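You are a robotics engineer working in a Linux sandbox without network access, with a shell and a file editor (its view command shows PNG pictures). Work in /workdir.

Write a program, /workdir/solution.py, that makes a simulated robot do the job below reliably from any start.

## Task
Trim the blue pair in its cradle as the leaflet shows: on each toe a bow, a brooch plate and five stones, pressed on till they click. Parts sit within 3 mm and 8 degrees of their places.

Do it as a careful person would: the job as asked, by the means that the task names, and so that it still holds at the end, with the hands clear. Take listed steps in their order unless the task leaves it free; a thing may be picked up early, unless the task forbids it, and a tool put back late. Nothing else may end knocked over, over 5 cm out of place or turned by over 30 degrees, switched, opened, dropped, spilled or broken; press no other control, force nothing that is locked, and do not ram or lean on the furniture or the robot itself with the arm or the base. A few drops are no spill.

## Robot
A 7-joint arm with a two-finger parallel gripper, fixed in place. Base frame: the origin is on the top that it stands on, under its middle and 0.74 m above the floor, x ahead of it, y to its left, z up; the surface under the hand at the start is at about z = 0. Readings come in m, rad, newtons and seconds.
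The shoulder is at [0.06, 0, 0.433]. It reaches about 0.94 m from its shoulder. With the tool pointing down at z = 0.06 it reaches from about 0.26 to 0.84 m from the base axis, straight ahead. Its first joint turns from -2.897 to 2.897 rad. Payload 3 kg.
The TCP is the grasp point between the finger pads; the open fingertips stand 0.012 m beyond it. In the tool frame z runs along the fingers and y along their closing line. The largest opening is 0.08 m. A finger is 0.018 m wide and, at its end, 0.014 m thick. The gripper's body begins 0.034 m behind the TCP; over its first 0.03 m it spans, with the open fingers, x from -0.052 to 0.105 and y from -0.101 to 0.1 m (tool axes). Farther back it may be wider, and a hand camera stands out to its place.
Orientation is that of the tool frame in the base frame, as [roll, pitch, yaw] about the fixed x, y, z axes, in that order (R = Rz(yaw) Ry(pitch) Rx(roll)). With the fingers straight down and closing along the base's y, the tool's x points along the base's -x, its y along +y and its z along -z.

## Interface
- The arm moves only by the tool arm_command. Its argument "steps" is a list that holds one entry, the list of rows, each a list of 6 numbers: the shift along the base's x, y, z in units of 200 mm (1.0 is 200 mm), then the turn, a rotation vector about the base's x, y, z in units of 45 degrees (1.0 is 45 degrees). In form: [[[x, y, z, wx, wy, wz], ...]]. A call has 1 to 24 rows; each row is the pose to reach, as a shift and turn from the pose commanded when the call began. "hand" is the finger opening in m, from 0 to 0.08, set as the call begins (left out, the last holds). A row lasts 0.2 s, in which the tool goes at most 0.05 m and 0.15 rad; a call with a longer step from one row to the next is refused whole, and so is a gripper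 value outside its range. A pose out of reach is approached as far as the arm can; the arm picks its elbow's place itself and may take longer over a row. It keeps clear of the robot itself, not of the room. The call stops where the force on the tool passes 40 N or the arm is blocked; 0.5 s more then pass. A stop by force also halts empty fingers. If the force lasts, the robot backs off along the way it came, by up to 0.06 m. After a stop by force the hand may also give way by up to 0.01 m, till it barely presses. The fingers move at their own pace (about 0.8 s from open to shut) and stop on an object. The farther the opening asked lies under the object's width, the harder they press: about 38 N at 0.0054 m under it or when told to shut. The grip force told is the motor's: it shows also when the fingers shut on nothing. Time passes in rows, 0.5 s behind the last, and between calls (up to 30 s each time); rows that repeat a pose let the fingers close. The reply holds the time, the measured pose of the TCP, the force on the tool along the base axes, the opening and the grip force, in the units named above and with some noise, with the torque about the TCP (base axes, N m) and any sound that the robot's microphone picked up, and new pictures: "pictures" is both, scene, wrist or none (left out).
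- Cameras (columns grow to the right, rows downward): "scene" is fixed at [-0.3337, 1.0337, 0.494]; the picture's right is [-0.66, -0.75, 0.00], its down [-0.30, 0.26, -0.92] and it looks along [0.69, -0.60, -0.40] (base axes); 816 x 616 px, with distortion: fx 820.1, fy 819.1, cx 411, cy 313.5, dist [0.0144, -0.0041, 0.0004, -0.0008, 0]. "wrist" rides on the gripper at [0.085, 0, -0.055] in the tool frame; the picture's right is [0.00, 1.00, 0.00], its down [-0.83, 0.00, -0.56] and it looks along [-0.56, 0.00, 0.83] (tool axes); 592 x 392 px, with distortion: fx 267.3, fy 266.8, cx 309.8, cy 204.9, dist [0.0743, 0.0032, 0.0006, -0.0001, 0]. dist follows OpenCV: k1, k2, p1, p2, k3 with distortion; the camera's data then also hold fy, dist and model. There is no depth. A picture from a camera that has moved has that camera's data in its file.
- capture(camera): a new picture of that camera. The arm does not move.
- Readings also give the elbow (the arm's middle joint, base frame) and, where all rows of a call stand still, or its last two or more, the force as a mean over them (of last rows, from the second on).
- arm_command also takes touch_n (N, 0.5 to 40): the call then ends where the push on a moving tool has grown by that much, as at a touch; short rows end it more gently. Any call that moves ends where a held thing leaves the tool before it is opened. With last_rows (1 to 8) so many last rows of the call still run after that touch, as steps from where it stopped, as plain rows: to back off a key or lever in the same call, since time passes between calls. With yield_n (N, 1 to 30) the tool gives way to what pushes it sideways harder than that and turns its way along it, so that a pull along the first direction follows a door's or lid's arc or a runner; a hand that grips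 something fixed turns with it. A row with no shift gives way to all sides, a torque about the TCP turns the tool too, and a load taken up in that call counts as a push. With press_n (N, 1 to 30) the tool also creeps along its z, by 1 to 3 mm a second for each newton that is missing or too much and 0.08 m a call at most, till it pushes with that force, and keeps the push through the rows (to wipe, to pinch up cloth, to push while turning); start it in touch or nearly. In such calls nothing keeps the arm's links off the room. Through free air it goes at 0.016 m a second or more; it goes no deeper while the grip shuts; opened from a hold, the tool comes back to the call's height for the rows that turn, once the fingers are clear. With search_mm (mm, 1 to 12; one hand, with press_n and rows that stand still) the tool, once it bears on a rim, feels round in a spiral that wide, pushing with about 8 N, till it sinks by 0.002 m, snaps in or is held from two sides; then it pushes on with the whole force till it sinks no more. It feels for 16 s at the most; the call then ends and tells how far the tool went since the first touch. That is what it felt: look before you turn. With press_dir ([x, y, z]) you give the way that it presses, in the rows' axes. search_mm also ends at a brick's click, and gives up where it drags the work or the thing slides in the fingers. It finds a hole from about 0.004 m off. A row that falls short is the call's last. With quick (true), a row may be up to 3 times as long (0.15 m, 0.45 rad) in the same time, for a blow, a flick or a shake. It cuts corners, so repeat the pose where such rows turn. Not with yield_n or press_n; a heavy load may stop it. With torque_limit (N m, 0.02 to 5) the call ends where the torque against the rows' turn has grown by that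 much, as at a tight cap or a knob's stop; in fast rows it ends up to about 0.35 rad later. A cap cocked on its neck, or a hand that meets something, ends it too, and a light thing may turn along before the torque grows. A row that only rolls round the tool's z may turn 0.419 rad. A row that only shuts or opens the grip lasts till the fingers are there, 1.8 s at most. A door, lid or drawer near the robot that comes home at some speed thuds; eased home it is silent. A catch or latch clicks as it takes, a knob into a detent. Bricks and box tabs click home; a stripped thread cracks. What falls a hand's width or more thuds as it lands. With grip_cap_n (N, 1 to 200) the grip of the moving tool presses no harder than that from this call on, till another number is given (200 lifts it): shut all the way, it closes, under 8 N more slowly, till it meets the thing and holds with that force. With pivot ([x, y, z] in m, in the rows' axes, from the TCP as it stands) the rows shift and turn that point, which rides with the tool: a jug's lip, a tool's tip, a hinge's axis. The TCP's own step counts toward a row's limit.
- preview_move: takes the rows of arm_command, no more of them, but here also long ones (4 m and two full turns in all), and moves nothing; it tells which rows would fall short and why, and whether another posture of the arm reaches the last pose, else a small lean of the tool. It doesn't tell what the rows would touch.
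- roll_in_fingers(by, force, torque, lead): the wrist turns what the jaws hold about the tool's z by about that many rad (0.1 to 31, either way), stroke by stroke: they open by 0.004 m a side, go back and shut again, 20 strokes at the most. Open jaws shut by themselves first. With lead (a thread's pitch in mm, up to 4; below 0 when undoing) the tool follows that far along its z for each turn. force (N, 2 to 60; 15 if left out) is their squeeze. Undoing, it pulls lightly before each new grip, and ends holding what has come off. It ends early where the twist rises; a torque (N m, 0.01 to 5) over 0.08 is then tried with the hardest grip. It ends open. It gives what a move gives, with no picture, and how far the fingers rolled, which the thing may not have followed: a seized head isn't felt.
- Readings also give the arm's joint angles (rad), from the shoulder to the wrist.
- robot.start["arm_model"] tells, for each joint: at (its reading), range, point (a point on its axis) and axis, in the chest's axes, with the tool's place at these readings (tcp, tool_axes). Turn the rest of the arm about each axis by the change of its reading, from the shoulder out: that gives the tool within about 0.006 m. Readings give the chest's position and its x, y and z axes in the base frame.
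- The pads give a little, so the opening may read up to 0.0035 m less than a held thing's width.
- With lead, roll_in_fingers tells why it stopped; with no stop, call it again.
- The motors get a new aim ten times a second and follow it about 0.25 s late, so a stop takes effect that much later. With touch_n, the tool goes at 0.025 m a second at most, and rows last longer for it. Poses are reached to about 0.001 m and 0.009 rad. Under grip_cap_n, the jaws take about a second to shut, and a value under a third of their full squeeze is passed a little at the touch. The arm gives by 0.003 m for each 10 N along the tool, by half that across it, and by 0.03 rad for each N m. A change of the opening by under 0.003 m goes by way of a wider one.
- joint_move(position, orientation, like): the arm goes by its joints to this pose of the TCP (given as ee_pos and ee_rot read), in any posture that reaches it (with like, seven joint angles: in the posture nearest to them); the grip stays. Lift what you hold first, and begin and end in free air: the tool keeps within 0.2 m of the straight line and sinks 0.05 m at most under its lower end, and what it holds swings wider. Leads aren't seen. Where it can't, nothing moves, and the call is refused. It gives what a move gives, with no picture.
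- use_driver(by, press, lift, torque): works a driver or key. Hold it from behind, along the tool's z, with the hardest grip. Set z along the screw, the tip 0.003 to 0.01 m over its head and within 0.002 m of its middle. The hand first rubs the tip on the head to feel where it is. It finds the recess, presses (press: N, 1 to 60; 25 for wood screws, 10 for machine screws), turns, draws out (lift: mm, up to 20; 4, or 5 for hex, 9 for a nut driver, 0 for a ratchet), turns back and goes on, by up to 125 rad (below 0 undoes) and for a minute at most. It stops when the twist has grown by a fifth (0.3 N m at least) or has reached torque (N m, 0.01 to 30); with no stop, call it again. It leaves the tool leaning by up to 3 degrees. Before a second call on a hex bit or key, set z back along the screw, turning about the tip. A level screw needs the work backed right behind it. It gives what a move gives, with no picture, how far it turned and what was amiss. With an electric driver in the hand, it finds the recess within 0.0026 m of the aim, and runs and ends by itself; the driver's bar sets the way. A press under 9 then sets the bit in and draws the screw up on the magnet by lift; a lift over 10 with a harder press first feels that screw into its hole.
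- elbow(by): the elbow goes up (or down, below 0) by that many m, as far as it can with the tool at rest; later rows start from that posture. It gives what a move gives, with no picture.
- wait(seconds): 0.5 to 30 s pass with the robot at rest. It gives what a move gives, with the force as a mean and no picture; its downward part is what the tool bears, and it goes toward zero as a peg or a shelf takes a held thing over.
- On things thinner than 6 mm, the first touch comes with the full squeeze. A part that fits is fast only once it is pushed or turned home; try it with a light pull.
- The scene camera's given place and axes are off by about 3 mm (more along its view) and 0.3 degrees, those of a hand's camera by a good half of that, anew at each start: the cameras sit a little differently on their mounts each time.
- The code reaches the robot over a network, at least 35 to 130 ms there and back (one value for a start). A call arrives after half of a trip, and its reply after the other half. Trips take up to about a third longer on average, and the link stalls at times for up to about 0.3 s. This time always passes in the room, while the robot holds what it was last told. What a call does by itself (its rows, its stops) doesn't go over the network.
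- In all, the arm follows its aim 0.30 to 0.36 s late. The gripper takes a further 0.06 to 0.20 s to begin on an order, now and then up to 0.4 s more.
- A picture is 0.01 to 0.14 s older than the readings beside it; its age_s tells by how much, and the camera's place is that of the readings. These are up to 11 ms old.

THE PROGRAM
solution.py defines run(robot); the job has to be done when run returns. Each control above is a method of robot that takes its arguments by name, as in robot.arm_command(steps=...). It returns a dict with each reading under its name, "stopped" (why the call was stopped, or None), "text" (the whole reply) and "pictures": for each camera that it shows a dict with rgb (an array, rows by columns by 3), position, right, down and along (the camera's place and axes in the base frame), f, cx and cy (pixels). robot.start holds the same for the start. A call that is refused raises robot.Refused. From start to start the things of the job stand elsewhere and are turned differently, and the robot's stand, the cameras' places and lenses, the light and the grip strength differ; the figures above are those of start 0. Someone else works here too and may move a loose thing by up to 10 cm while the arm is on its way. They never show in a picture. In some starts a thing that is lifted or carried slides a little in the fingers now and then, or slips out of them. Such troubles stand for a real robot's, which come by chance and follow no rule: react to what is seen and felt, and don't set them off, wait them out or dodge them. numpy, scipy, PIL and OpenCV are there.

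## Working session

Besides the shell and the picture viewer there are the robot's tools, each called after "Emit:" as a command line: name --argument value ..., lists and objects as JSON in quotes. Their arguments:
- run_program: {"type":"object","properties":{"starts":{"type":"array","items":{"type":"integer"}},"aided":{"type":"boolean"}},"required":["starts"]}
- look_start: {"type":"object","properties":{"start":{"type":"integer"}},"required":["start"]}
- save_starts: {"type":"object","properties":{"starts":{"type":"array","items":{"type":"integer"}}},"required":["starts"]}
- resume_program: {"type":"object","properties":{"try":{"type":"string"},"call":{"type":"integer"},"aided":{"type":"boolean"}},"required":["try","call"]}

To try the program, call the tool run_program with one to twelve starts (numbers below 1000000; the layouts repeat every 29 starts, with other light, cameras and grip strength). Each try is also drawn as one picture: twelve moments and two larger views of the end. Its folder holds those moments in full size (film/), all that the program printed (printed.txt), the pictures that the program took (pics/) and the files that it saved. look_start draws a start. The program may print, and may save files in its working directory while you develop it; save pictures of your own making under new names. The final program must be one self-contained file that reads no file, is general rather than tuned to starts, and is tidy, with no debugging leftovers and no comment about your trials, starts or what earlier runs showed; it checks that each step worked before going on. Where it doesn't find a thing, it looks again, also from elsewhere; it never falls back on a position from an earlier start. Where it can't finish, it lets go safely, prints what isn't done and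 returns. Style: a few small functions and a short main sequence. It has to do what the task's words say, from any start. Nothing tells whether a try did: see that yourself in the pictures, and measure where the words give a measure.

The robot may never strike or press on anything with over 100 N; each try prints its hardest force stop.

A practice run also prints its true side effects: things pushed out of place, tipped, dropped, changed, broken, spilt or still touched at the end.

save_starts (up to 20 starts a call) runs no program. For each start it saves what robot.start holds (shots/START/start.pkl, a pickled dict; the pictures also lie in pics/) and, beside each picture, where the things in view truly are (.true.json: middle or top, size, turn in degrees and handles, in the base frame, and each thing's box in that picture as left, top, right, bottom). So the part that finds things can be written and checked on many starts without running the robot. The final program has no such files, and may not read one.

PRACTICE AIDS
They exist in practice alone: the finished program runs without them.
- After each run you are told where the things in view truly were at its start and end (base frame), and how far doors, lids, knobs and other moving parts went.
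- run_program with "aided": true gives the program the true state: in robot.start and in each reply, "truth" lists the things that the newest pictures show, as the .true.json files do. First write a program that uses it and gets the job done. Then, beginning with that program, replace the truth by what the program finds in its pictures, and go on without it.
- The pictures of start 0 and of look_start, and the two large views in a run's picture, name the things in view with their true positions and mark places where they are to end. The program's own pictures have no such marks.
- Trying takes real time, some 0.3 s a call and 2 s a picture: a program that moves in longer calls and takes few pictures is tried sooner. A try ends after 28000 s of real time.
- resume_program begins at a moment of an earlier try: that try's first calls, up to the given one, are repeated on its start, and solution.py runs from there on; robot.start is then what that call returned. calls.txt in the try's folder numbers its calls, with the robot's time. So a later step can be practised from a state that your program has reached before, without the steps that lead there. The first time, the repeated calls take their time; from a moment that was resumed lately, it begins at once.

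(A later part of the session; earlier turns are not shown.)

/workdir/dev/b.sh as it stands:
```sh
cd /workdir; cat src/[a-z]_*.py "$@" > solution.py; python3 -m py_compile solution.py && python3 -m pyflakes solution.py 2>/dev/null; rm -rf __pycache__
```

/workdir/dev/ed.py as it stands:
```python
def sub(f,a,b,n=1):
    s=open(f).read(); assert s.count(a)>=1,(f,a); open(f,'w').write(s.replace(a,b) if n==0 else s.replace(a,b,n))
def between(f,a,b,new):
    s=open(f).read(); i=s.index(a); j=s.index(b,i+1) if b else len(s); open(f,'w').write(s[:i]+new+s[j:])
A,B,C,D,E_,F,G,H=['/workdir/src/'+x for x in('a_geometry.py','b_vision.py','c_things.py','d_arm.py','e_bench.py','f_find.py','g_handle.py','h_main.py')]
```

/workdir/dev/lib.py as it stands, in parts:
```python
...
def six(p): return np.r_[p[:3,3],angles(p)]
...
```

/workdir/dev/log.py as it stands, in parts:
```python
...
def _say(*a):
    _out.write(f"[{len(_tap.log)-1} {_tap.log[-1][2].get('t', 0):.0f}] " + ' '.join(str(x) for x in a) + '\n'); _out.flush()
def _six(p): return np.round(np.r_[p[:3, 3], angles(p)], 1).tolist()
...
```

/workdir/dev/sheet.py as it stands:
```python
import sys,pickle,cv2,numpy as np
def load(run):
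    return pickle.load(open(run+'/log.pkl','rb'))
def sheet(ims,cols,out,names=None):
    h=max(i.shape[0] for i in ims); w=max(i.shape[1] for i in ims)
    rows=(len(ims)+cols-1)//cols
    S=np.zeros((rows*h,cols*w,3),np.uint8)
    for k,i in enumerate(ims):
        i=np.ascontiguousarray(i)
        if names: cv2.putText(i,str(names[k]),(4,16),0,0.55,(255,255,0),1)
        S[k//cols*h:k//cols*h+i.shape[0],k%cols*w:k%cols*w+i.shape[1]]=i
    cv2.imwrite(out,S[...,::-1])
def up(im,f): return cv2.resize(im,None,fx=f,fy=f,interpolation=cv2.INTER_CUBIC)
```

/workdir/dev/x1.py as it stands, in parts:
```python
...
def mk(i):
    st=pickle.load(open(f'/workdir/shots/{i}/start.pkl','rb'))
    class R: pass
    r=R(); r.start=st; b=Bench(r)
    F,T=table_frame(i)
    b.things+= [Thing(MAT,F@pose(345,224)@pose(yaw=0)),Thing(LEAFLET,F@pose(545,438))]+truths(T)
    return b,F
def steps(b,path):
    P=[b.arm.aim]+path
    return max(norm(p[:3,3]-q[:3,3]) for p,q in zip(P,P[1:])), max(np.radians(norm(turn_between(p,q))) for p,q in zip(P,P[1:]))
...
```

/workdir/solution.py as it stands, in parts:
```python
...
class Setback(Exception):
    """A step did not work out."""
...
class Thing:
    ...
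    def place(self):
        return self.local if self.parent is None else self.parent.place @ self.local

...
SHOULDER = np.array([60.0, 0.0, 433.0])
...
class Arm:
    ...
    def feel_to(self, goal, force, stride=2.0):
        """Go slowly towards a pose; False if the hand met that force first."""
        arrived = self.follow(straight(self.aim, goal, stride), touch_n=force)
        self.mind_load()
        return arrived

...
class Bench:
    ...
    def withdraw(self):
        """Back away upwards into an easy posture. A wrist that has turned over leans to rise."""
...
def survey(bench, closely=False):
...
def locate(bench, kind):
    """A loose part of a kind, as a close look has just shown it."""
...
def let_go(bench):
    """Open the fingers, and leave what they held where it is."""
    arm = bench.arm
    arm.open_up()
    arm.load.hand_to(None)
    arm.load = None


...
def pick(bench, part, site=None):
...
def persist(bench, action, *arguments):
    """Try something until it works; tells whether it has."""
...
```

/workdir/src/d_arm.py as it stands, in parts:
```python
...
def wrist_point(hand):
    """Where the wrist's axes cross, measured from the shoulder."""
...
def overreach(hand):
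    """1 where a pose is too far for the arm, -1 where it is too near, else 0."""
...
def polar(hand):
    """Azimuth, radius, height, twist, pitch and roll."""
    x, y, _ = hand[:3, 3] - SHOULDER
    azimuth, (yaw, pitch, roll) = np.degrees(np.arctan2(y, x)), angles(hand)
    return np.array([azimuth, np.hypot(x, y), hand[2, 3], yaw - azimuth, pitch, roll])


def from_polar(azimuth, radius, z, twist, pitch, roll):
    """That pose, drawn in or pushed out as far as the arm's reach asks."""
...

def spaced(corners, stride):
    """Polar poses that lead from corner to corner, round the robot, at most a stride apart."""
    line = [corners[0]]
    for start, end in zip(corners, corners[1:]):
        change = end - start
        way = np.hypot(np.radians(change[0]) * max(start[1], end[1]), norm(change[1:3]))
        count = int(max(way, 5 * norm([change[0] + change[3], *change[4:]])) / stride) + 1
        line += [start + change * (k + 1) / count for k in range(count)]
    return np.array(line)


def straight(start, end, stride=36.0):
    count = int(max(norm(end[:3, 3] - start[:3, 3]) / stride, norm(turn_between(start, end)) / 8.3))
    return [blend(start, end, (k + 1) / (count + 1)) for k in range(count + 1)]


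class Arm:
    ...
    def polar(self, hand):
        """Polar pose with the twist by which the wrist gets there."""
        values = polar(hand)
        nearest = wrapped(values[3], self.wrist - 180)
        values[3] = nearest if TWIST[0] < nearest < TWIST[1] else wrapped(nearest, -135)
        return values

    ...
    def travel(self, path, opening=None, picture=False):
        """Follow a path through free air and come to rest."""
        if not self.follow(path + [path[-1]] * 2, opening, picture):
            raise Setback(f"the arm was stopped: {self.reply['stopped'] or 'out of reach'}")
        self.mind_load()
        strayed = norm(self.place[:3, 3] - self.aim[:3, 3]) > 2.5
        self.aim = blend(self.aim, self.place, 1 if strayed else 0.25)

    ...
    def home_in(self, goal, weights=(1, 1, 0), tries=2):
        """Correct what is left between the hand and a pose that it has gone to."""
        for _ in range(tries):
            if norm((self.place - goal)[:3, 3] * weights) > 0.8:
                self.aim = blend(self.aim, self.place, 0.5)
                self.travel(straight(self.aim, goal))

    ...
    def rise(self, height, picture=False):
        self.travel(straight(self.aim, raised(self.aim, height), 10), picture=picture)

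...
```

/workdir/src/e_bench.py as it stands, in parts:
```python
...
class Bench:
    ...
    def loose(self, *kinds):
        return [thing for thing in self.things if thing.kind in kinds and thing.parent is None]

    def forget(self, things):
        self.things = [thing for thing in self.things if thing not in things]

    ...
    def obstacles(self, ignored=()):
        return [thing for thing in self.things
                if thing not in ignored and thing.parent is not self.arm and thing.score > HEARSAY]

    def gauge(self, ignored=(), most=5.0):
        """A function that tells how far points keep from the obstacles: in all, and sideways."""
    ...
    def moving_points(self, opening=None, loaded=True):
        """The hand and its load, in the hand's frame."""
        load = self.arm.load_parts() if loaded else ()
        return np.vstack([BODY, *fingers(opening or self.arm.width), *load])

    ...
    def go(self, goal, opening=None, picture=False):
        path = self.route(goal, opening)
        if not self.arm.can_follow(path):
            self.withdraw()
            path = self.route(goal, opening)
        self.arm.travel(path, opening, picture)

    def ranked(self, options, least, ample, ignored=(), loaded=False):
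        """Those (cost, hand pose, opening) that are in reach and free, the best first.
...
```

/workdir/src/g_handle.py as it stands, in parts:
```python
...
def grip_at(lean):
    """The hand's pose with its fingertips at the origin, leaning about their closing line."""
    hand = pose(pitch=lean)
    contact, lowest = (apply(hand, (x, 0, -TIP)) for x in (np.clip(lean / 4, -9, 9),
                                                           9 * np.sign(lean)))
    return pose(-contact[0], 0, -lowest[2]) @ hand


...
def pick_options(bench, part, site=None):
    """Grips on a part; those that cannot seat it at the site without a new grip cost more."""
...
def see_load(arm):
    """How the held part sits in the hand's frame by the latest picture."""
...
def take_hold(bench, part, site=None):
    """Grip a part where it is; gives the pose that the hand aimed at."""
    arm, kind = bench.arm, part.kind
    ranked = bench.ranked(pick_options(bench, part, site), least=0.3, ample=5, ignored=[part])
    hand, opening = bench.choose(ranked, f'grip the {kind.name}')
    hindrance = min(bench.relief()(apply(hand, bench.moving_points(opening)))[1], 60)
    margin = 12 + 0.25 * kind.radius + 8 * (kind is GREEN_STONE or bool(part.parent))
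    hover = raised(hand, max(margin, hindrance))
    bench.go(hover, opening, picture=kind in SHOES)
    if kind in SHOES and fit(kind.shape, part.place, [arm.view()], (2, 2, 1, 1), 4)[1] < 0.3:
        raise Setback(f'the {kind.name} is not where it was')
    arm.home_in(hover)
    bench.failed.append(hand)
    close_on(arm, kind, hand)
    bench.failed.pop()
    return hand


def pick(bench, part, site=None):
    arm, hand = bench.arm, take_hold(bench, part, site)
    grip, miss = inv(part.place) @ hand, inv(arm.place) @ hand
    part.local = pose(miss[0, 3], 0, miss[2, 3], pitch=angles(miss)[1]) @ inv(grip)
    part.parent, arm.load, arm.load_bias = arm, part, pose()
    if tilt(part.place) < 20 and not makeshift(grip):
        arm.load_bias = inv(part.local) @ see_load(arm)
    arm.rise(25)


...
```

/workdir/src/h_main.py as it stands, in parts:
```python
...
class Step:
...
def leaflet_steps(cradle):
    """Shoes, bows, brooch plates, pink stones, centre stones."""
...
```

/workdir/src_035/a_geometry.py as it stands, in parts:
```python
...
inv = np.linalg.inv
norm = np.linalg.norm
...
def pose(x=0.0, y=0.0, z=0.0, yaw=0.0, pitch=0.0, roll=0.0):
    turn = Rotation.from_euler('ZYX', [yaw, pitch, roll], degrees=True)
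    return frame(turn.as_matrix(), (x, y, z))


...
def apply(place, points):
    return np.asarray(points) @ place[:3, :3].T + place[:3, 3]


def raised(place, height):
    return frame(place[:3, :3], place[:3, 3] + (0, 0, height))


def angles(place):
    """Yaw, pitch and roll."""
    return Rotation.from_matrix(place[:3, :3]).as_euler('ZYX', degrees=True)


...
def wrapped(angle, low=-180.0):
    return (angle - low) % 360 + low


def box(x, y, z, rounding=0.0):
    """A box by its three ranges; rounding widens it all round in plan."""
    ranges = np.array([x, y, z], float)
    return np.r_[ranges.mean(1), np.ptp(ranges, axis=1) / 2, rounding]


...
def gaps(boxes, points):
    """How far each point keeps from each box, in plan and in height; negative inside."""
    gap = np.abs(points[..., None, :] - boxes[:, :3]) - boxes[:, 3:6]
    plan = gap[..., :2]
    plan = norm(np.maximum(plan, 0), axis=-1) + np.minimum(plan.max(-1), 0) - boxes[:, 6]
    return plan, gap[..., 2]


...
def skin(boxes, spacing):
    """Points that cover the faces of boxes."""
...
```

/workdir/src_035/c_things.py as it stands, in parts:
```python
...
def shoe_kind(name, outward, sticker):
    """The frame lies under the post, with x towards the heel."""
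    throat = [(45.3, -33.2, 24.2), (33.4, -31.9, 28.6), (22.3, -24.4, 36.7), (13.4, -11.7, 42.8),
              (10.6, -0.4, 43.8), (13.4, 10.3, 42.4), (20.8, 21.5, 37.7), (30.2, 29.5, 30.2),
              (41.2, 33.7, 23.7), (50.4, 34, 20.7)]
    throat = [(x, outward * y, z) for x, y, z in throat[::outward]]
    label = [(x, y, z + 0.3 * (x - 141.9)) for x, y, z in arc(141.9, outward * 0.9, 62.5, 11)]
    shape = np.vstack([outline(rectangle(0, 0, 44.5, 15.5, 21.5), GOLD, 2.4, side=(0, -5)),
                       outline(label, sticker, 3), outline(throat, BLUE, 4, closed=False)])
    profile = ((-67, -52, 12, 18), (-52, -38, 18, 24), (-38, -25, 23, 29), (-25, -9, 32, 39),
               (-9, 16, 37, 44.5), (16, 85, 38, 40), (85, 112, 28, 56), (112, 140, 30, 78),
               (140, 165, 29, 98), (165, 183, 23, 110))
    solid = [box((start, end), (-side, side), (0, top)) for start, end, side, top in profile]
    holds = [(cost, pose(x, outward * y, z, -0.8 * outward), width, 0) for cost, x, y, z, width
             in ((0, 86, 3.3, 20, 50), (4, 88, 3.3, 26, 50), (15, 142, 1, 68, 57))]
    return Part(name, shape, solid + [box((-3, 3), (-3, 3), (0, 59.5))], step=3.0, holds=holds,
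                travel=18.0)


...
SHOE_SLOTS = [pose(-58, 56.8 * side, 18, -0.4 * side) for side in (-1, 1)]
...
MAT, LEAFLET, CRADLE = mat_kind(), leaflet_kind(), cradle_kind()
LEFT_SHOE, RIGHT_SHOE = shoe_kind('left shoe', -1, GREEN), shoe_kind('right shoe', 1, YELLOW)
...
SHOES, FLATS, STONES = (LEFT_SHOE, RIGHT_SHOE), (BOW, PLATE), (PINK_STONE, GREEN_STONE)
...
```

View /workdir/dev/v418.png

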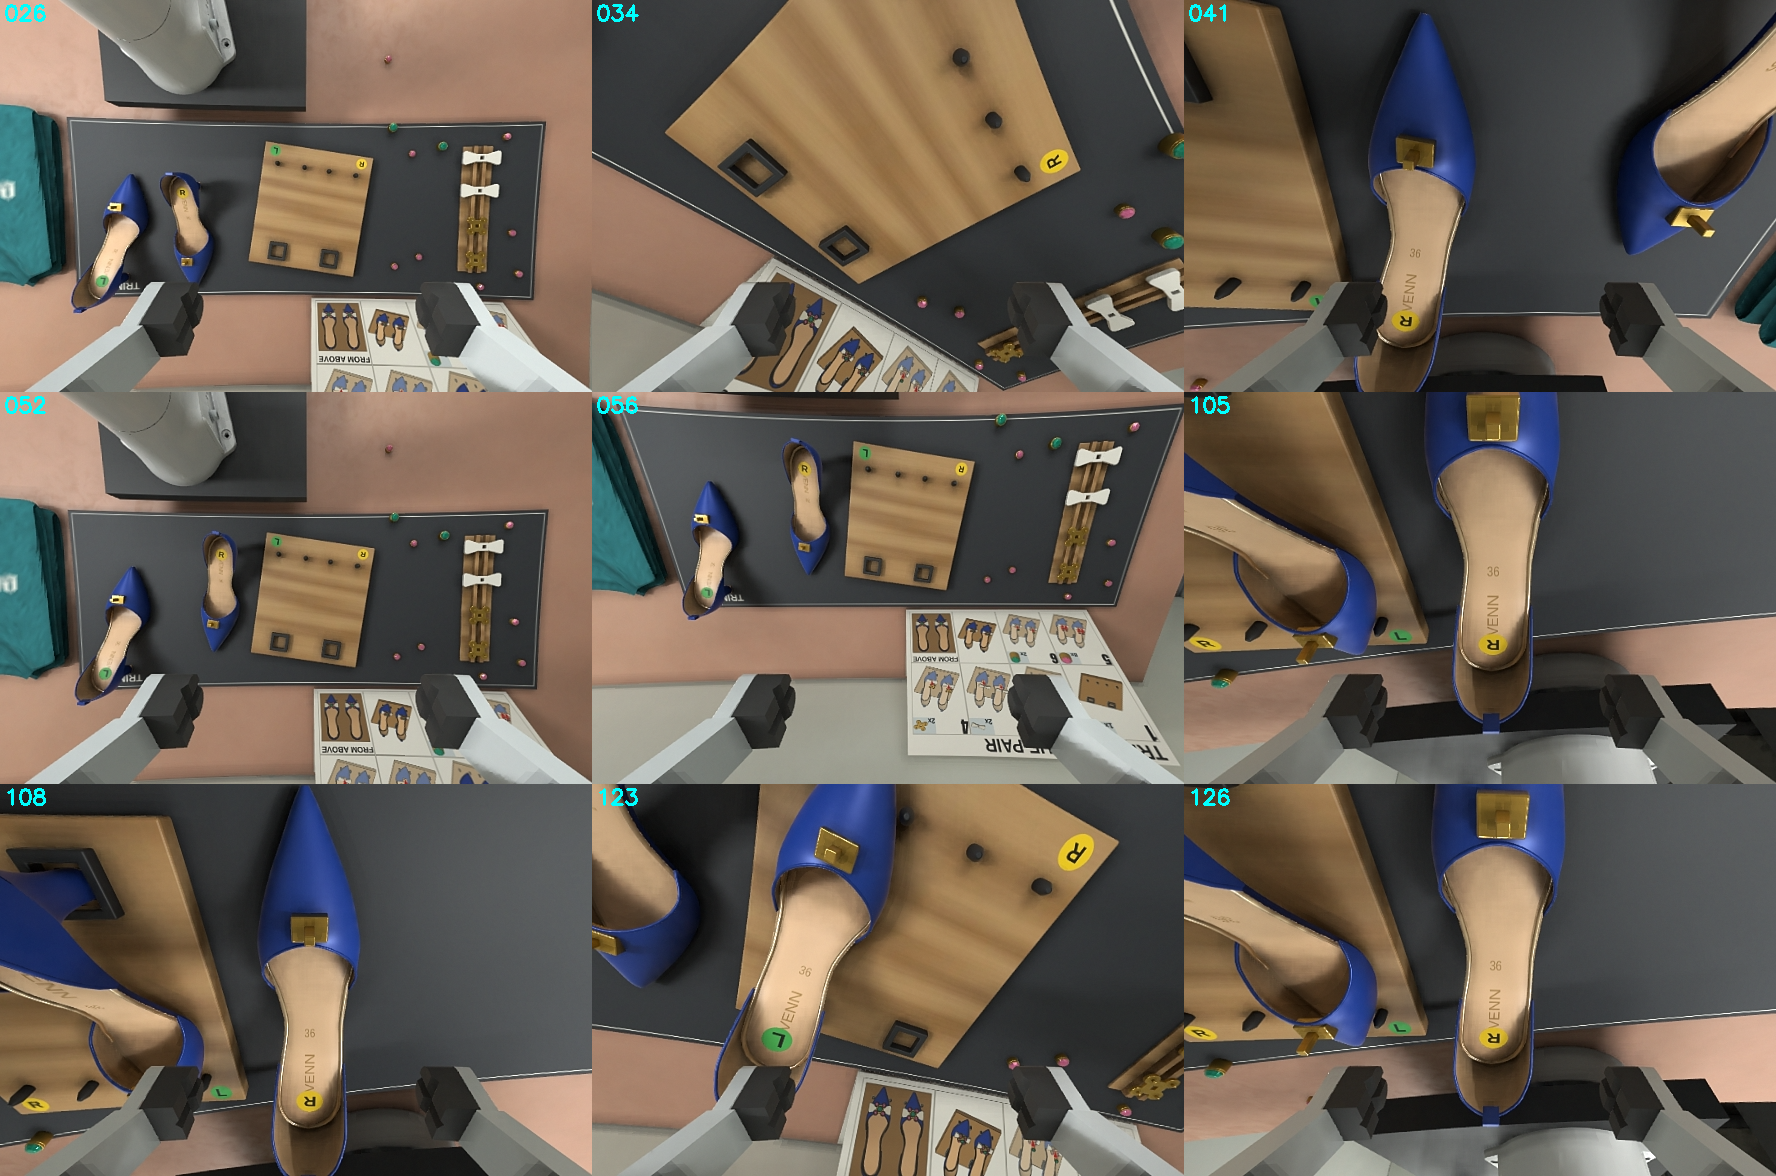

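```bash
cd /workdir && cat dev/x1.py dev/base.py | head -90
```

```text
import sys; sys.path.insert(0,'/workdir/dev')
from lib import *
rng=np.random.default_rng(0)
def mk(i):
    st=pickle.load(open(f'/workdir/shots/{i}/start.pkl','rb'))
    class R: pass
    r=R(); r.start=st; b=Bench(r)
    F,T=table_frame(i)
    b.things+= [Thing(MAT,F@pose(345,224)@pose(yaw=0)),Thing(LEAFLET,F@pose(545,438))]+truths(T)
    return b,F
def steps(b,path):
    P=[b.arm.aim]+path
    return max(norm(p[:3,3]-q[:3,3]) for p,q in zip(P,P[1:])), max(np.radians(norm(turn_between(p,q))) for p,q in zip(P,P[1:]))
def worst(b,path):
    c=b.gauge((),40); pts=b.moving_points(); P=[b.arm.aim]+path
    return min(c(apply(blend(p,q,s),pts))[0] for p,q in zip(P,P[1:]) for s in (0.25,0.5,0.75,1))
def put(b,h):
    b.arm.aim=b.arm.place=h; b.arm.wrist=wrapped(polar(h)[3],-135)
if __name__=='__main__':
  for i in map(int,sys.argv[1:]):
    b,F=mk(i); cr=b.loose(CRADLE)[0]; cst=Step('c',CRADLE); cst.part=cr
    out=[]
    for s in leaflet_steps(cst):
        
        if not b.loose(s.kind): continue
        part=b.loose(s.kind)[0]; site=s.host.part.place@s.slot; t=time.time()
        try:
            _,hand,op=next(b.ranked(pick_options(b,part,site),0.3,5,ignored=[part]))
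        except StopIteration: print(i,s.name,'NO GRIP'); b.forget([part]); continue
        t1=time.time(); b.arm.width=80
        hover=raised(hand,12 + 0.25 * part.kind.radius + 8 * (part.kind is GREEN_STONE))
        p=b.route(hover,op); s1=steps(b,p); b.arm.width=op; w1=worst(b,p); n1=len(p)
        put(b,hand); b.arm.width=op-15 ; part.hand_to(b.arm); b.arm.load=part; put(b,raised(hand,25))
        o=next(seat_options(b,s.kind,inv(part.local),site,b.arm.width),None)
        if o is None: print(i,s.name,'NO SEAT'); break
        t2=time.time(); hv=raised(o[1],s.kind.travel+6); p=b.route(hv); t3=time.time(); s2=steps(b,p); w2=worst(b,p)
        print(i,s.name[:14],f'opt {t1-t:.1f}s | go n{n1} {s1[0]:.0f} {s1[1]:.2f} clr {w1:.0f} | carry n{len(p)} {s2[0]:.0f} {s2[1]:.2f} clr {w2:.0f} zmax {max(h[2,3] for h in p):.0f} {t3-t2:.1f}s')
        put(b,hv); q=b.route(hv); assert len(q), 'empty'
        part.parent=s.host.part; part.local=s.slot; s.part=part; b.arm.load=None; put(b,raised(o[1],50))
import os, pickle, time, numpy as np, cv2
from scipy.spatial.transform import Rotation as Rot
np.set_printoptions(precision=4, suppress=True, linewidth=200)
DOWN = np.diag([-1.0, 1.0, -1.0])
def rz(a): return Rot.from_euler('z', a).as_matrix()
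def tool(yaw, lean=0.0):
    return rz(yaw) @ Rot.from_euler('y', lean).as_matrix() @ DOWN
SKIP = ('t','ee_pos','ee_rot','wrist_force','wrist_torque','grip_width','grip_force','joint angles','elbow','chest position','chest axes',"joints allow a turn about the tool's z of")
class Arm:
    def __init__(s, robot):
        s.robot = robot; s.r = robot.start; s.log = []; s.cp = s.p; s.cR = s.R
    @property
    def p(s): return np.array(s.r['ee_pos'])
    @property
    def R(s): return Rot.from_euler('xyz', s.r['ee_rot']).as_matrix()
    def cmd(s, rows, name=None, **kw):
        if name: kw.setdefault('pictures', 'wrist')
        s.r = s.robot.arm_command(steps=[[list(map(float, r)) for r in rows]], **kw)
        s.cp = s.cp + np.array(rows[-1][:3]) * 0.2; s.cR = Rot.from_rotvec(np.array(rows[-1][3:]) * np.pi / 4).as_matrix() @ s.cR
        if s.r['stopped'] or 'press_n' in kw or 'out of reach' in s.r['text']: s.cp = s.p; s.cR = s.R
        if name: s.log.append((name, s.r))
        return s.r
    def go(s, p, R=None, step=0.045, hold=0, tag=None, **kw):
        R = s.cR if R is None else R
        for _ in range(4):
            d = np.array(p) - s.cp; w = Rot.from_matrix(R @ s.cR.T).as_rotvec()
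            n = max(1, int(np.ceil(max(np.linalg.norm(d) / step, np.linalg.norm(w) / 0.14))))
            m = min(n, 24 - hold)
            rows = [np.r_[d / 0.2, w / (np.pi / 4)] * (i + 1) / n for i in range(m)]
            rows += [rows[-1]] * hold
            s.cmd(rows, **kw)
            if m == n or s.r['stopped']: break
        if tag or s.r['stopped']: s.show(tag, p, R)
        return s.r
    def show(s, tag='', p=None, R=None):
        r = s.r
        e = '' if p is None else 'err ' + str(((s.p - p) * 1000).round(1)) + str((Rot.from_matrix(s.R @ R.T).as_rotvec() * 1000).round(0))
        print(tag, 't', r['t'], r['ee_pos'], e, 'F', r['wrist_force'], 'g', r['grip_width'], r['grip_force'], (r['stopped'] or '')[:60], [l for l in r['text'].split('\n') if l.split(':')[0] not in SKIP and not l.startswith('stopped')])
    def save(s): pickle.dump(s.log, open('log.pkl', 'wb'))
```

```bash
cd /workdir && cat dev/lib.py; ls shots | tr '\n' ' '; cat > dev/a1.py <<'EOF'
import sys; sys.path.insert(0,'/workdir/dev')
from x1 import *
b,F=mk(12); cr=b.loose(CRADLE)[0]; cst=Step('c',CRADLE); cst.part=cr; S=leaflet_steps(cst)
print(six(cr.place),[six(t.place) for t in b.loose(*SHOES)])
R=b.loose(RIGHT_SHOE)[0]; L=b.loose(LEFT_SHOE)[0]
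yaw=-102-90
R.local=pose(331,35,9,yaw)@pose(-56.7)
def report():
    print('---')
    for cost,hand,op in pick_options(b,R,S[1].site):
        pts=apply(hand,b.moving_points(op,False)); out=[]
        for t in b.obstacles([R]):
            c=b.gauge([x for x in b.things if x is not t],8)(pts)[0]
            if c<8: out.append((t.kind.name,round(float(c),1)))
        print(round(cost,1),six(inv(R.place)@hand),op,'over',overreach(hand),np.round(b.arm.polar(hand)),round(norm(wrist_point(hand))),out)
report()
L.parent=cr; L.local=SHOE_SLOTS[0]
report()
EOF
python3 dev/a1.py
```

```text
import sys,glob,pickle,json,time
sys.path.insert(0,'/workdir/dev')
from sheet import sheet,up,load
exec(''.join(open(f).read() for f in sorted(glob.glob('/workdir/src/[a-z]_*.py'))))
np.set_printoptions(precision=1,suppress=True,linewidth=200)
def six(p): return np.r_[p[:3,3],angles(p)]
def draw(view,items,f=1,gain=1.0):
    im=np.ascontiguousarray(np.clip(up(view.rgb,f)*gain,0,255).astype(np.uint8))
    for shape,place in items:
        eye = apply(inv(place), view.eye[:3, 3])
        points = silhouette(shape, eye)
        for u in (view.project(apply(place,points))+0.5)*f-0.5:
            if abs(u).max()<5000: cv2.circle(im,(int(u[0]*16),int(u[1]*16)),16,(0,255,255),-1,cv2.LINE_AA,4)
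    return im
def table_frame(i):
    T=json.load(open(f'/workdir/shots/{i%29}/pics/000_scene.true.json'))['things']
    b=[1000*np.array(t['centre']) for t in T if 'bow' in t['name']]; p=[1000*np.array(t['centre']) for t in T if 'plate' in t['name']]
    u=p[1]-b[0]; a=45*round(np.degrees(np.arctan2(u[1],u[0]))/45); F=pose(yaw=a)
    o=inv(F)@np.r_[b[0],1]; return F@pose(0,50*round((o[1]-580)/50)),T
class Rec:
    def __init__(s,run):
        s.log=pickle.load(open(f'/workdir/runs/{run}/tap.pkl','rb')); s.start=s.full(s.log[0][2]); s.arm=Arm(s); s.truth=s.start.get('truth')
    def full(s,r):
        r=dict(r); r['pictures']={k:dict(p,rgb=cv2.imdecode(p['rgb'],1)) for k,p in r['pictures'].items()}; return r
    def view(s,k):
        r=s.full(s.log[k][2]); s.arm.note(r); v=View(r['pictures']['wrist'],s.arm.place@s.arm.mount); v.hand=s.arm.place; v.k=k; v.kw=s.log[k][1]; return v
    def tagged(s,t): return [s.view(k) for k,l in enumerate(s.log) if l[1].get('tag')==t]
    def shots(s): return [k for k,l in enumerate(s.log) if k and 'wrist' in l[2]['pictures']]
R10=['010_start%d'%i for i in (30,32,42,44,54,57,55,37)]
def truths(T):
    out=[]
    for t in T:
        c = 1000*np.array(t['centre']); z = 1000*t['foot_top_z'][0]
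        if 'cradle' in t['name']: out.append(Thing(CRADLE, pose(c[0], c[1], 9, t['yaw']+90)))
        elif 'shoe' in t['name']: out.append(Thing(LEFT_SHOE if 'left' in t['name'] else RIGHT_SHOE, pose(c[0], c[1], z, t['yaw']-90) @ pose(-56)))
        elif 'bow' in t['name']: out.append(Thing(BOW, pose(c[0], c[1], z, t['yaw']+90)))
        elif 'plate' in t['name']: out.append(Thing(PLATE, pose(c[0], c[1], z, t['yaw'])))
        else: out.append(Thing(PINK_STONE if 'pink' in t['name'] else GREEN_STONE, pose(c[0], c[1], z)))
    return out
def err(kind,P,TT):
    t=min((t for t in TT if t.kind is kind),key=lambda t:apart(t.place,P)); e=six(inv(t.place)@P); e[3]=wrapped(e[3],-kind.symmetry/2)%kind.symmetry if 0 else (e[3]+kind.symmetry/2)%kind.symmetry-kind.symmetry/2; return e
def calib(r,verbose=False):
    TT=truths(r.truth); c=[t for t in TT if t.kind is CRADLE][0]
    vs=r.tagged('cradle'); m0=r.arm.mount
    P,q=fit(CRADLE.shape,c.place@pose(2,-2,0,0.5),vs,(5,5,1,2),6,mount_slack=(3,3,3,0.3,0.3,0.3))
    P,q=fit(CRADLE.shape,P,vs,(5,5,1,2),2,mount_slack=(3,3,3,0.3,0.3,0.3))
    r.arm.mount=inv(vs[-1].hand)@vs[-1].eye
    if verbose: print('calib',six(inv(m0)@r.arm.mount).round(2).tolist(),'cradle err',err(CRADLE,P,TT).round(2).tolist(),round(q,2))
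    return TT
def crop(v,items,at,half=45,f=4,gain=1.3):
    im=draw(v,items,f,gain); u=(v.project(np.asarray(at)[None])[0]*f).astype(int)
    im=cv2.copyMakeBorder(im,*(half*f,)*4,cv2.BORDER_CONSTANT); u=np.clip(u,0,np.array(v.rgb.shape[1::-1])*f-1)
    return im[u[1]:u[1]+2*half*f,u[0]:u[0]+2*half*f]
def show(run,ks=None,f=1,cols=3,out='v/a.png',box=None,gain=1.0):
    r=Rec(run); ims=[]; names=[]
    for k in (ks if ks is not None else r.shots()):
        v=r.view(k); fits=r.log[k][1].get('fits',[])
        if fits: v.eye=fits[-1][5]
        im=draw(v,[(x[1].astype(float),x[3]) for x in fits if x[4]>0.55 or x[0]!='sightings'],f,gain)
        if box: im=im[int(box[1]*f):int(box[3]*f),int(box[0]*f):int(box[2]*f)]
        ims.append(im); names.append(k)
    sheet(ims,cols,out,names)
0 1 10 103 11 112 114 115 12 13 14 15 16 17 18 19 2 20 21 22 23 24 25 26 27 28 3 36 38 4 45 5 57 6 60 65 67 7 74 75 76 8 83 85 86 89 9 94 96 [342. 226.   9.  -8.   0.   0.] [array([ 336.3, -157.1,    9. ,   -6. ,    0. ,    0. ]), array([447., -25.,   9., 178.,   0.,   0.])]
---
0.1 [86.   3.3 32.3 -0.8  0.   0. ] 65 over -1 [  9. 245.  41. 158.   0.   0.] 242 []
2.1 [86.   3.3 32.3 -0.8  0.   0. ] 57 over -1 [  9. 245.  41. 158.   0.   0.] 242 []
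4.1 [88.   3.3 38.3 -0.8  0.   0. ] 65 over -1 [  9. 243.  47. 158.   0.   0.] 236 []
6.1 [88.   3.3 38.3 -0.8  0.   0. ] 57 over -1 [  9. 243.  47. 158.   0.   0.] 236 []
35.0 [142.    1.   80.3  -0.8   0.    0. ] 72 over -1.0 [ 15. 194.  89. 152.   0.   0.] 173 [('table and robot stand', -9.7)]
37.0 [142.    1.   80.3  -0.8   0.    0. ] 64 over -1.0 [ 15. 194.  89. 152.   0.   0.] 173 [('table and robot stand', -9.7)]
---
0.1 [86.   3.3 32.3 -0.8  0.   0. ] 65 over -1 [  9. 245.  41. 158.   0.   0.] 242 [('left shoe', 7.3)]
2.1 [86.   3.3 32.3 -0.8  0.   0. ] 57 over -1 [  9. 245.  41. 158.   0.   0.] 242 [('left shoe', 7.3)]
5.6 [88.   3.3 38.3 -0.8  0.   0. ] 65 over -1 [  9. 243.  47. 158.   0.   0.] 236 []
7.6 [88.   3.3 38.3 -0.8  0.   0. ] 57 over -1 [  9. 243.  47. 158.   0.   0.] 236 []
35.0 [142.    1.   80.3  -0.8   0.    0. ] 72 over -1.0 [ 15. 194.  89. 152.   0.   0.] 173 [('table and robot stand', -9.7)]
37.0 [142.    1.   80.3  -0.8   0.    0. ] 64 over -1.0 [ 15. 194.  89. 152.   0.   0.] 173 [('table and robot stand', -9.7)]
```

```bash
cd /workdir && cat > dev/a2.py <<'EOF'
# moves of loose things seen in earlier aided runs, before the first grip of that kind
import glob,pickle,numpy as np
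n=0
for f in sorted(glob.glob('/workdir/runs/*/tap.pkl')):
    L=pickle.load(open(f,'rb'))
    if 'truth' not in L[0][2] or len(L)<60: continue
    n+=1; last={}
    for k,(name,kw,r) in enumerate(L):
        if 'ee_pos' not in r: continue
        for t in r.get('truth') or []:
            if not('shoe' in t['name']): continue
            c=np.array(t['centre'])*1000; key=t['name']
            if key in last:
                c0,y0,k0=last[key]
                held=any('grip_width' in x[2] and x[2]['grip_force']>5 and np.linalg.norm(1000*np.array(x[2]['ee_pos'][:2])-c0[:2])<110 for x in L[max(k0-1,0):k+1])
                if np.linalg.norm(c-c0)>15 and not held: print(f.split('/')[-2],key,k0,k,c0.round(),y0,'->',c.round(),t['yaw'],'d',round(np.linalg.norm(c-c0)))
            last[key]=(c,t['yaw'],k)
print(n,'runs')
EOF
timeout 550 python3 dev/a2.py
```

```text
016_start36 blue right shoe 52 55 [368.   0.  63.] 90.0 -> [294.  40.  63.] 98.0 d 84
021_start42 blue right shoe 44 46 [368.   0.  63.] 90.0 -> [271.  -7.  63.] 88.0 d 97
025_start34 blue left shoe 112 115 [369. -65.  63.] 90.0 -> [ 380. -108.   63.] 79.0 d 44
030_start73 blue right shoe 26 28 [ 260. -261.   63.] 45.0 -> [ 169. -249.   63.] 33.0 d 92
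031_start98 blue right shoe 27 30 [368.   0.  63.] 90.0 -> [287.   6.  63.] 91.0 d 81
032_start306 blue left shoe 65 68 [372. -80.  63.] 78.0 -> [391.   1.  63.] 93.0 d 83
034_start327 blue left shoe 69 70 [ 449. -150.   63.] -88.0 -> [ 358. -140.   63.] -91.0 d 92
119 runs
```

```bash
cd /workdir && cat > dev/a3.py <<'EOF'
import sys; sys.path.insert(0,'/workdir/dev')
from x1 import *
from collections import Counter
from multiprocessing import Pool
def one(i):
    rng=np.random.default_rng(i); out=[]
    b,F=mk(i); cr=b.loose(CRADLE)[0]; cst=Step('c',CRADLE); cst.part=cr; S=leaflet_steps(cst); b.forget(b.loose(*STONES)); mat=b.loose(MAT)[0]
    for s,o in ((S[0],S[1]),(S[1],S[0])):
        sh=b.loose(s.kind)[0]; ot=b.loose(o.kind)[0]; p0=sh.local; q0=ot.local; sk=skin(sh.kind.solid,10); n=0
        for _ in range(400):
            a=rng.uniform(0,6.283); d=rng.uniform(40,100)
            sh.local=pose(d*np.cos(a),d*np.sin(a))@p0@pose(56.7,yaw=rng.uniform(-20,20))@pose(-56.7); sh.local[2,3]=9
            pts=apply(sh.local,sk)
            if b.gauge([sh,mat])(pts)[0]<0: continue
            on=np.abs(apply(inv(mat.place),apply(sh.local,[(0,0,0),(158,0,0)]))[:,:2]).max(0)<(190,486)
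            def best():
                for c,h,op in b.ranked(pick_options(b,sh,s.site),0.3,5,ignored=[sh]):
                    g=inv(sh.place)@h; return f'x{g[0,3]:.0f} l{angles(g)[1]+0.01:.0f}'
            r=best()
            if r is None:
                ot.parent=cr; ot.local=o.slot; r=best(); ot.parent=None; ot.local=q0
                r=r and 'after other'
            out.append((i,bool(on.all()),r,six(sh.local@pose(56.7)),polar(sh.local@pose(86))))
            n+=1
            if n==40: break
        sh.local=p0
    return out
if __name__=='__main__':
    R=sum(Pool(8).map(one,range(29)),[])
    for on in (True,False): print('on mat' if on else 'partly off',Counter(r[2] for r in R if r[1]==on).most_common())
    bad=[r for r in R if r[2] is None]; print(Counter(r[0] for r in bad))
    for r in bad[::max(1,len(bad)//40)]: print(r[0],r[1],r[3][[0,1,3]],'waist az,r,twist',r[4][[0,1]],round(wrapped(r[4][3],-135)))
EOF
nproc; time OMP_NUM_THREADS=1 OPENBLAS_NUM_THREADS=1 timeout 550 python3 dev/a3.py
```

```text
2
on mat [('x86 l0', 1539), ('x142 l0', 214), ('after other', 47), (None, 22), ('x88 l0', 8)]
partly off [('x86 l0', 355), ('x142 l0', 119), ('x88 l0', 11), ('after other', 4), (None, 1)]
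Counter({18: 8, 24: 6, 12: 5, 0: 2, 1: 1, 11: 1})
0 True [ 319.3  -71.6 -171.6] waist az,r,twist [-18.2 242.5] 207
0 True [321.8 -44.3 171. ] waist az,r,twist [ -9.7 236.2] 181
1 True [ 291.1 -134.1 -167.8] waist az,r,twist [-34.7 246.3] -133
11 True [ 303.7 -112.  -178.6] waist az,r,twist [-27.7 242.2] 209
12 True [292.4  -3.9 161.9] waist az,r,twist [  1.5 204.6] 160
12 True [302.5 -68.4 173.4] waist az,r,twist [-16.9 223.1] 190
12 True [ 324.8  -14.2 -167.1] waist az,r,twist [ -5.  237.1] 198
12 True [ 323.4   -3.4 -170.6] waist az,r,twist [ -2.  234.7] 191
12 True [328.1 -57.2 158.1] waist az,r,twist [-10.9 245.3] 169
18 False [278.3 -82.2 138.4] waist az,r,twist [-17.7 206.2] 156
18 True [ 283.3 -125.5  148.6] waist az,r,twist [-29.1 226.9] 178
18 True [ 295.6 -128.7  131. ] waist az,r,twist [-26.2 241.2] 157
18 True [ 284.4 -126.1  147. ] waist az,r,twist [-28.9 228.2] 176
18 True [ 273.6 -165.4  157.2] waist az,r,twist [-39.5 242. ] 197
18 True [ 268.5 -161.2  141.8] waist az,r,twist [-37.6 234.3] 179
18 True [ 305.7 -106.   147. ] waist az,r,twist [-22.1 238.7] 169
18 True [ 293.4 -131.4  151.1] waist az,r,twist [-29.4 238.5] 181
24 True [ 320.2   -7.5 -167.3] waist az,r,twist [ -3.5 232. ] 196
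24 True [ 304.7  -12.7 -160.6] waist az,r,twist [ -5.9 218.2] 205
24 True [ 332.4   30.9 -173.2] waist az,r,twist [  6.4 244.9] 180
24 True [329.9  40.9 170.3] waist az,r,twist [ 10.8 245.3] 160
24 True [ 313.6   26.6 -170.3] waist az,r,twist [  5.5 225.8] 184
24 True [320.8   6.7 172.6] waist az,r,twist [  2.6 232. ] 170
real	0m36.224s
user	1m6.801s
sys	0m2.203s
```

```bash
cd /workdir && cat > dev/a4.py <<'EOF'
import sys; sys.path.insert(0,'/workdir/dev')
from x1 import *
for lean in (0,-4,-8,-10,-12,-15,-22):
    out=[]
    for z in (20,26):
        for r in range(300,100,-1):
            h=pose(60+r,0,9+z,180)@grip_at(lean)
            if overreach(h): break
        up=[overreach(raised(pose(60+r+1,0,9+z,180)@grip_at(lean),dz)) for dz in (25,50,80,120)]
        g=pose(86,3.3,z)@grip_at(lean); pts=apply(g,skin([box((-103, -70), (-26, 26), (45, 90)),box((-23, 23), (-102, 102), (33, 110))],2))
        pl,he=gaps(RIGHT_SHOE.solid[[0,1,2,3,4,5,-1]],pts)
        out.append((z,r+1,up,round(float(np.maximum(pl,he).min()),1)))
    print(lean,out)
EOF
python3 dev/a4.py
```

```text
0 [(20, 250, [0, np.float64(-1.0), np.float64(-1.0), np.float64(-1.0)], 17.8), (26, 245, [0, np.float64(-1.0), np.float64(-1.0), np.float64(-1.0)], 23.8)]
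-4 [(20, 210, [np.float64(-1.0), np.float64(-1.0), np.float64(-1.0), np.float64(-1.0)], 11.5), (26, 206, [np.float64(-1.0), np.float64(-1.0), np.float64(-1.0), np.float64(-1.0)], 17.1)]
-8 [(20, 190, [np.float64(-1.0), np.float64(-1.0), np.float64(-1.0), np.float64(-1.0)], 6.1), (26, 197, [np.float64(-1.0), np.float64(-1.0), np.float64(-1.0), np.float64(-1.0)], 11.3)]
-10 [(20, 185, [np.float64(-1.0), np.float64(-1.0), np.float64(-1.0), np.float64(-1.0)], 3.6), (26, 192, [np.float64(-1.0), np.float64(-1.0), np.float64(-1.0), np.float64(-1.0)], 8.6)]
-12 [(20, 180, [np.float64(-1.0), np.float64(-1.0), np.float64(-1.0), np.float64(-1.0)], 1.4), (26, 187, [np.float64(-1.0), np.float64(-1.0), np.float64(-1.0), np.float64(-1.0)], 6.2)]
-15 [(20, 171, [np.float64(-1.0), np.float64(-1.0), np.float64(-1.0), np.float64(-1.0)], -2.0), (26, 178, [np.float64(-1.0), np.float64(-1.0), np.float64(-1.0), np.float64(-1.0)], 2.9)]
-22 [(20, 147, [np.float64(-1.0), np.float64(-1.0), np.float64(-1.0), np.float64(-1.0)], -2.3), (26, 153, [np.float64(-1.0), np.float64(-1.0), np.float64(-1.0), np.float64(-1.0)], -2.3)]
```

```bash
cd /workdir && cat > dev/a4.py <<'EOF'
import sys; sys.path.insert(0,'/workdir/dev')
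from x1 import *
print(RIGHT_SHOE.radius, 12+0.25*RIGHT_SHOE.radius)
for lean in (0,-4,-8,-10,-12,-15,-22):
    out=[]
    for dz in (0,25,51,80):
        for r in range(300,100,-1):
            h=pose(60+r,0,9+26+dz,180)@grip_at(lean)
            if overreach(h): break
        out.append((dz,r+1))
    print(lean,out)
EOF
python3 dev/a4.py; python3 - <<'EOF'
import pickle,numpy as np
L=pickle.load(open('/workdir/shots/12/start.pkl','rb'))
for j in L['arm_model']['joints'] if 'joints' in L['arm_model'] else [L['arm_model']]: print(j)
EOF
grep -l "STRETCH\|stretch" dev/*.py
```

```text
152.73026695220437 50.182566738051094
0 [(0, 245), (25, 242), (51, 264), (80, 282)]
-4 [(0, 206), (25, 233), (51, 254), (80, 270)]
-8 [(0, 197), (25, 223), (51, 242), (80, 258)]
-10 [(0, 192), (25, 217), (51, 236), (80, 251)]
-12 [(0, 187), (25, 211), (51, 230), (80, 244)]
-15 [(0, 178), (25, 201), (51, 219), (80, 234)]
-22 [(0, 153), (25, 176), (51, 194), (80, 207)]
{'at': [0.60353, -0.00332, 0.01274, 2.30855, 0.0, 0.83619, 0.6161], 'range': [[-2.86234, 2.86234], [-1.72788, 1.72788], [-2.86234, 2.86234], [0.10472, 3.03687], [-2.86234, 2.86234], [-0.57596, 3.12414], [-3.64774, 2.07694]], 'point': [[0.06, 0.0, 0.0], [0.06, 0.0, 0.0], [0.0592, -0.0006, 0.316], [0.1265, 0.0471, 0.3163], [0.4042, 0.2437, 0.1202], [0.4042, 0.2437, 0.1202], [0.476, 0.2946, 0.0132]], 'axis': [[0.0, 0.0, 1.0], [-0.5675, 0.8234, 0.0], [-0.0027, -0.0018, 1.0], [-0.5779, 0.8161, 0.0], [0.6057, 0.4289, -0.6702], [-0.5779, 0.8161, 0.0], [0.0, 0.0, -1.0]], 'slides': [False, False, False, False, False, False, False], 'tcp': [0.476, 0.2946, -0.0868], 'tool_axes': [[-1.0, -0.0001, 0.0], [-0.0001, 1.0, 0.0], [0.0, 0.0, -1.0]]}
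dev/t3.py
```

```bash
cd /workdir && rm -rf src_036 && cp -r src src_036 && cat > /tmp/e.py <<'EOF'
import sys; sys.path.insert(0,'/workdir/dev')
from ed import *
sub(C,"""    holds = [(cost, pose(x, outward * y, z, -0.8 * outward), width, 0) for cost, x, y, z, width
             in ((0, 86, 3.3, 20, 50), (4, 88, 3.3, 26, 50), (15, 142, 1, 68, 57))]
""","""    holds = [(cost, pose(x, outward * y, z, -0.8 * outward, lean), width, 0)
             for cost, x, y, z, lean, width in ((0, 86, 3.3, 20, 0, 50), (4, 88, 3.3, 26, 0, 50),
                                                (9, 86, 3.3, 24, -8, 50), (15, 142, 1, 68, 0, 57))]
""")
sub(D,'''def spaced(corners, stride):''','''def above(hand, height):
    """A pose so much higher, and farther out where the arm is too cramped to rise straight."""
    return from_polar(*polar(raised(hand, height)))


def spaced(corners, stride):''')
sub(G,"""    hover = raised(hand, max(margin, hindrance))
    bench.go(hover, opening, picture=kind in SHOES)
""","""    hover = (above if kind in SHOES else raised)(hand, max(margin, hindrance))
    bench.failed.append(hand)
    bench.go(hover, opening, picture=kind in SHOES)
""")
sub(G,"""    arm.home_in(hover)
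    bench.failed.append(hand)
    close_on""","""    arm.home_in(hover)
    close_on""")
sub(G,"""        arm.load_bias = inv(part.local) @ see_load(arm)
    arm.rise(25)
""","""        arm.load_bias = inv(part.local) @ see_load(arm)
    arm.travel(straight(arm.aim, above(arm.aim, 25), 10))
""")
EOF
python3 /tmp/e.py; awk 'length>100 {print FILENAME": "FNR": "$0}' src/*.py; python3 dev/a1.py | tail -9; time OMP_NUM_THREADS=1 OPENBLAS_NUM_THREADS=1 timeout 550 python3 dev/a3.py; python3 dev/z7.py | tail -4
```

```text
---
0.1 [86.   3.3 32.3 -0.8  0.   0. ] 65 over -1 [  9. 245.  41. 158.   0.   0.] 242 [('left shoe', 7.3)]
2.1 [86.   3.3 32.3 -0.8  0.   0. ] 57 over -1 [  9. 245.  41. 158.   0.   0.] 242 [('left shoe', 7.3)]
5.6 [88.   3.3 38.3 -0.8  0.   0. ] 65 over -1 [  9. 243.  47. 158.   0.   0.] 236 []
7.6 [88.   3.3 38.3 -0.8  0.   0. ] 57 over -1 [  9. 243.  47. 158.   0.   0.] 236 []
10.7 [84.3  3.3 36.2 -0.8 -8.  -0. ] 65 over 0 [  9. 246.  45. 158.  -8.   0.] 253 [('left shoe', 7.7)]
12.7 [84.3  3.3 36.2 -0.8 -8.  -0. ] 57 over 0 [  9. 246.  45. 158.  -8.   0.] 253 [('left shoe', 7.7)]
35.0 [142.    1.   80.3  -0.8   0.    0. ] 72 over -1.0 [ 15. 194.  89. 152.   0.   0.] 173 [('table and robot stand', -9.7)]
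37.0 [142.    1.   80.3  -0.8   0.    0. ] 64 over -1.0 [ 15. 194.  89. 152.   0.   0.] 173 [('table and robot stand', -9.7)]
on mat [('x86 l0', 1539), ('x142 l0', 209), ('after other', 44), ('x84 l-8', 30), ('x88 l0', 8)]
partly off [('x86 l0', 355), ('x142 l0', 116), ('x88 l0', 11), ('after other', 4), ('x84 l-8', 4)]
Counter()
[664.7 325.3  58.   75.    0.    0. ]
the centre stone did not go home
[ 484.4  194.5    9.  -165.     0.     0. ]
[400. 200.  60.  -0.   0.   0.]
real	0m43.158s
user	1m21.065s
sys	0m2.455s
```

```bash
cd /workdir && cat runs/035_start409/pics/000_wrist.json | cut -c1-60; echo; cat > dev/inject4.py <<'EOF'


# ---- dev: first put a reversed shoe close to the base, then do only the shoes
_plain = ([0.1455, 0.4763, 0.3196], POS409)
_make_room, _trim = make_room, trim
def _is_plain(b):
    p = b.arm.robot.start['pictures']['wrist']['position']
    return any(norm(np.subtract(p, q)) < 0.002 for q in _plain)
def make_room(bench, shoes, attempt):
    _make_room(bench, shoes, attempt)
    if _is_plain(bench) or attempt: return
    rng = np.random.default_rng(); arm = bench.arm
    lead = min(bench.loose(*SHOES), key=lambda s: s.place[:2, 0] @ (s.place[:2, 3] - SHOULDER[:2]) / norm(s.place[:2, 3] - SHOULDER[:2]))
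    shoe = locate(bench, lead.kind); holds = shoe.kind.holds; shoe.kind.holds = holds[2:3]
    try: pick(bench, shoe)
    finally: shoe.kind.holds = holds
    mat = bench.loose(MAT)[0].place; low = rng.uniform(203, 245)
    for k in range(4000):
        az = polar(shoe.place)[0] + rng.uniform(-30, 30); r = low + k / 80
        P = pose(*SHOULDER[:2], 12, az) @ pose(r, yaw=180 + rng.uniform(-22, 22)) @ pose(-86)
        hand = P @ inv(shoe.local)
        on = (np.abs(apply(inv(mat), apply(P, [(0, 0, 0), (158, 0, 0)]))[:, :2]).max(0) < (182, 478)).all()
        if on and not overreach(hand) and bench.gauge(bench.loose(MAT), 12)(apply(hand, bench.moving_points(65)))[0] > 8: break
    else: raise Setback('no spot')
    _say('PLANT', shoe.kind.name, 'r', round(r), _six(P))
    bench.go(above(hand, 14)); arm.feel_to(raised(hand, -6), 2); let_go(bench)
    arm.travel(straight(arm.aim, above(arm.aim, 60), 10)); bench.withdraw(); survey(bench)
def trim(bench, steps):
    if _is_plain(bench): return _trim(bench, steps)
    stage = steps[:2]
    while any(step.part is None for step in stage):
        if not persist(bench, do_step, stage):
            return [step.name for step in stage if step.part is None]
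    return []
EOF
P=$(python3 -c "import json;print(json.load(open('runs/035_start409/pics/000_wrist.json'))['position'])"); sed -i "s/POS409/$P/" dev/inject4.py; sh dev/b.sh dev/log.py dev/inject4.py; grep -n "_plain =" solution.py
```

```text
{"position": [0.5483, 0.2234, 0.3309], "right": [-0.0001, 1.

1841:_plain = ([0.1455, 0.4763, 0.3196], [0.5483, 0.2234, 0.3309])
```

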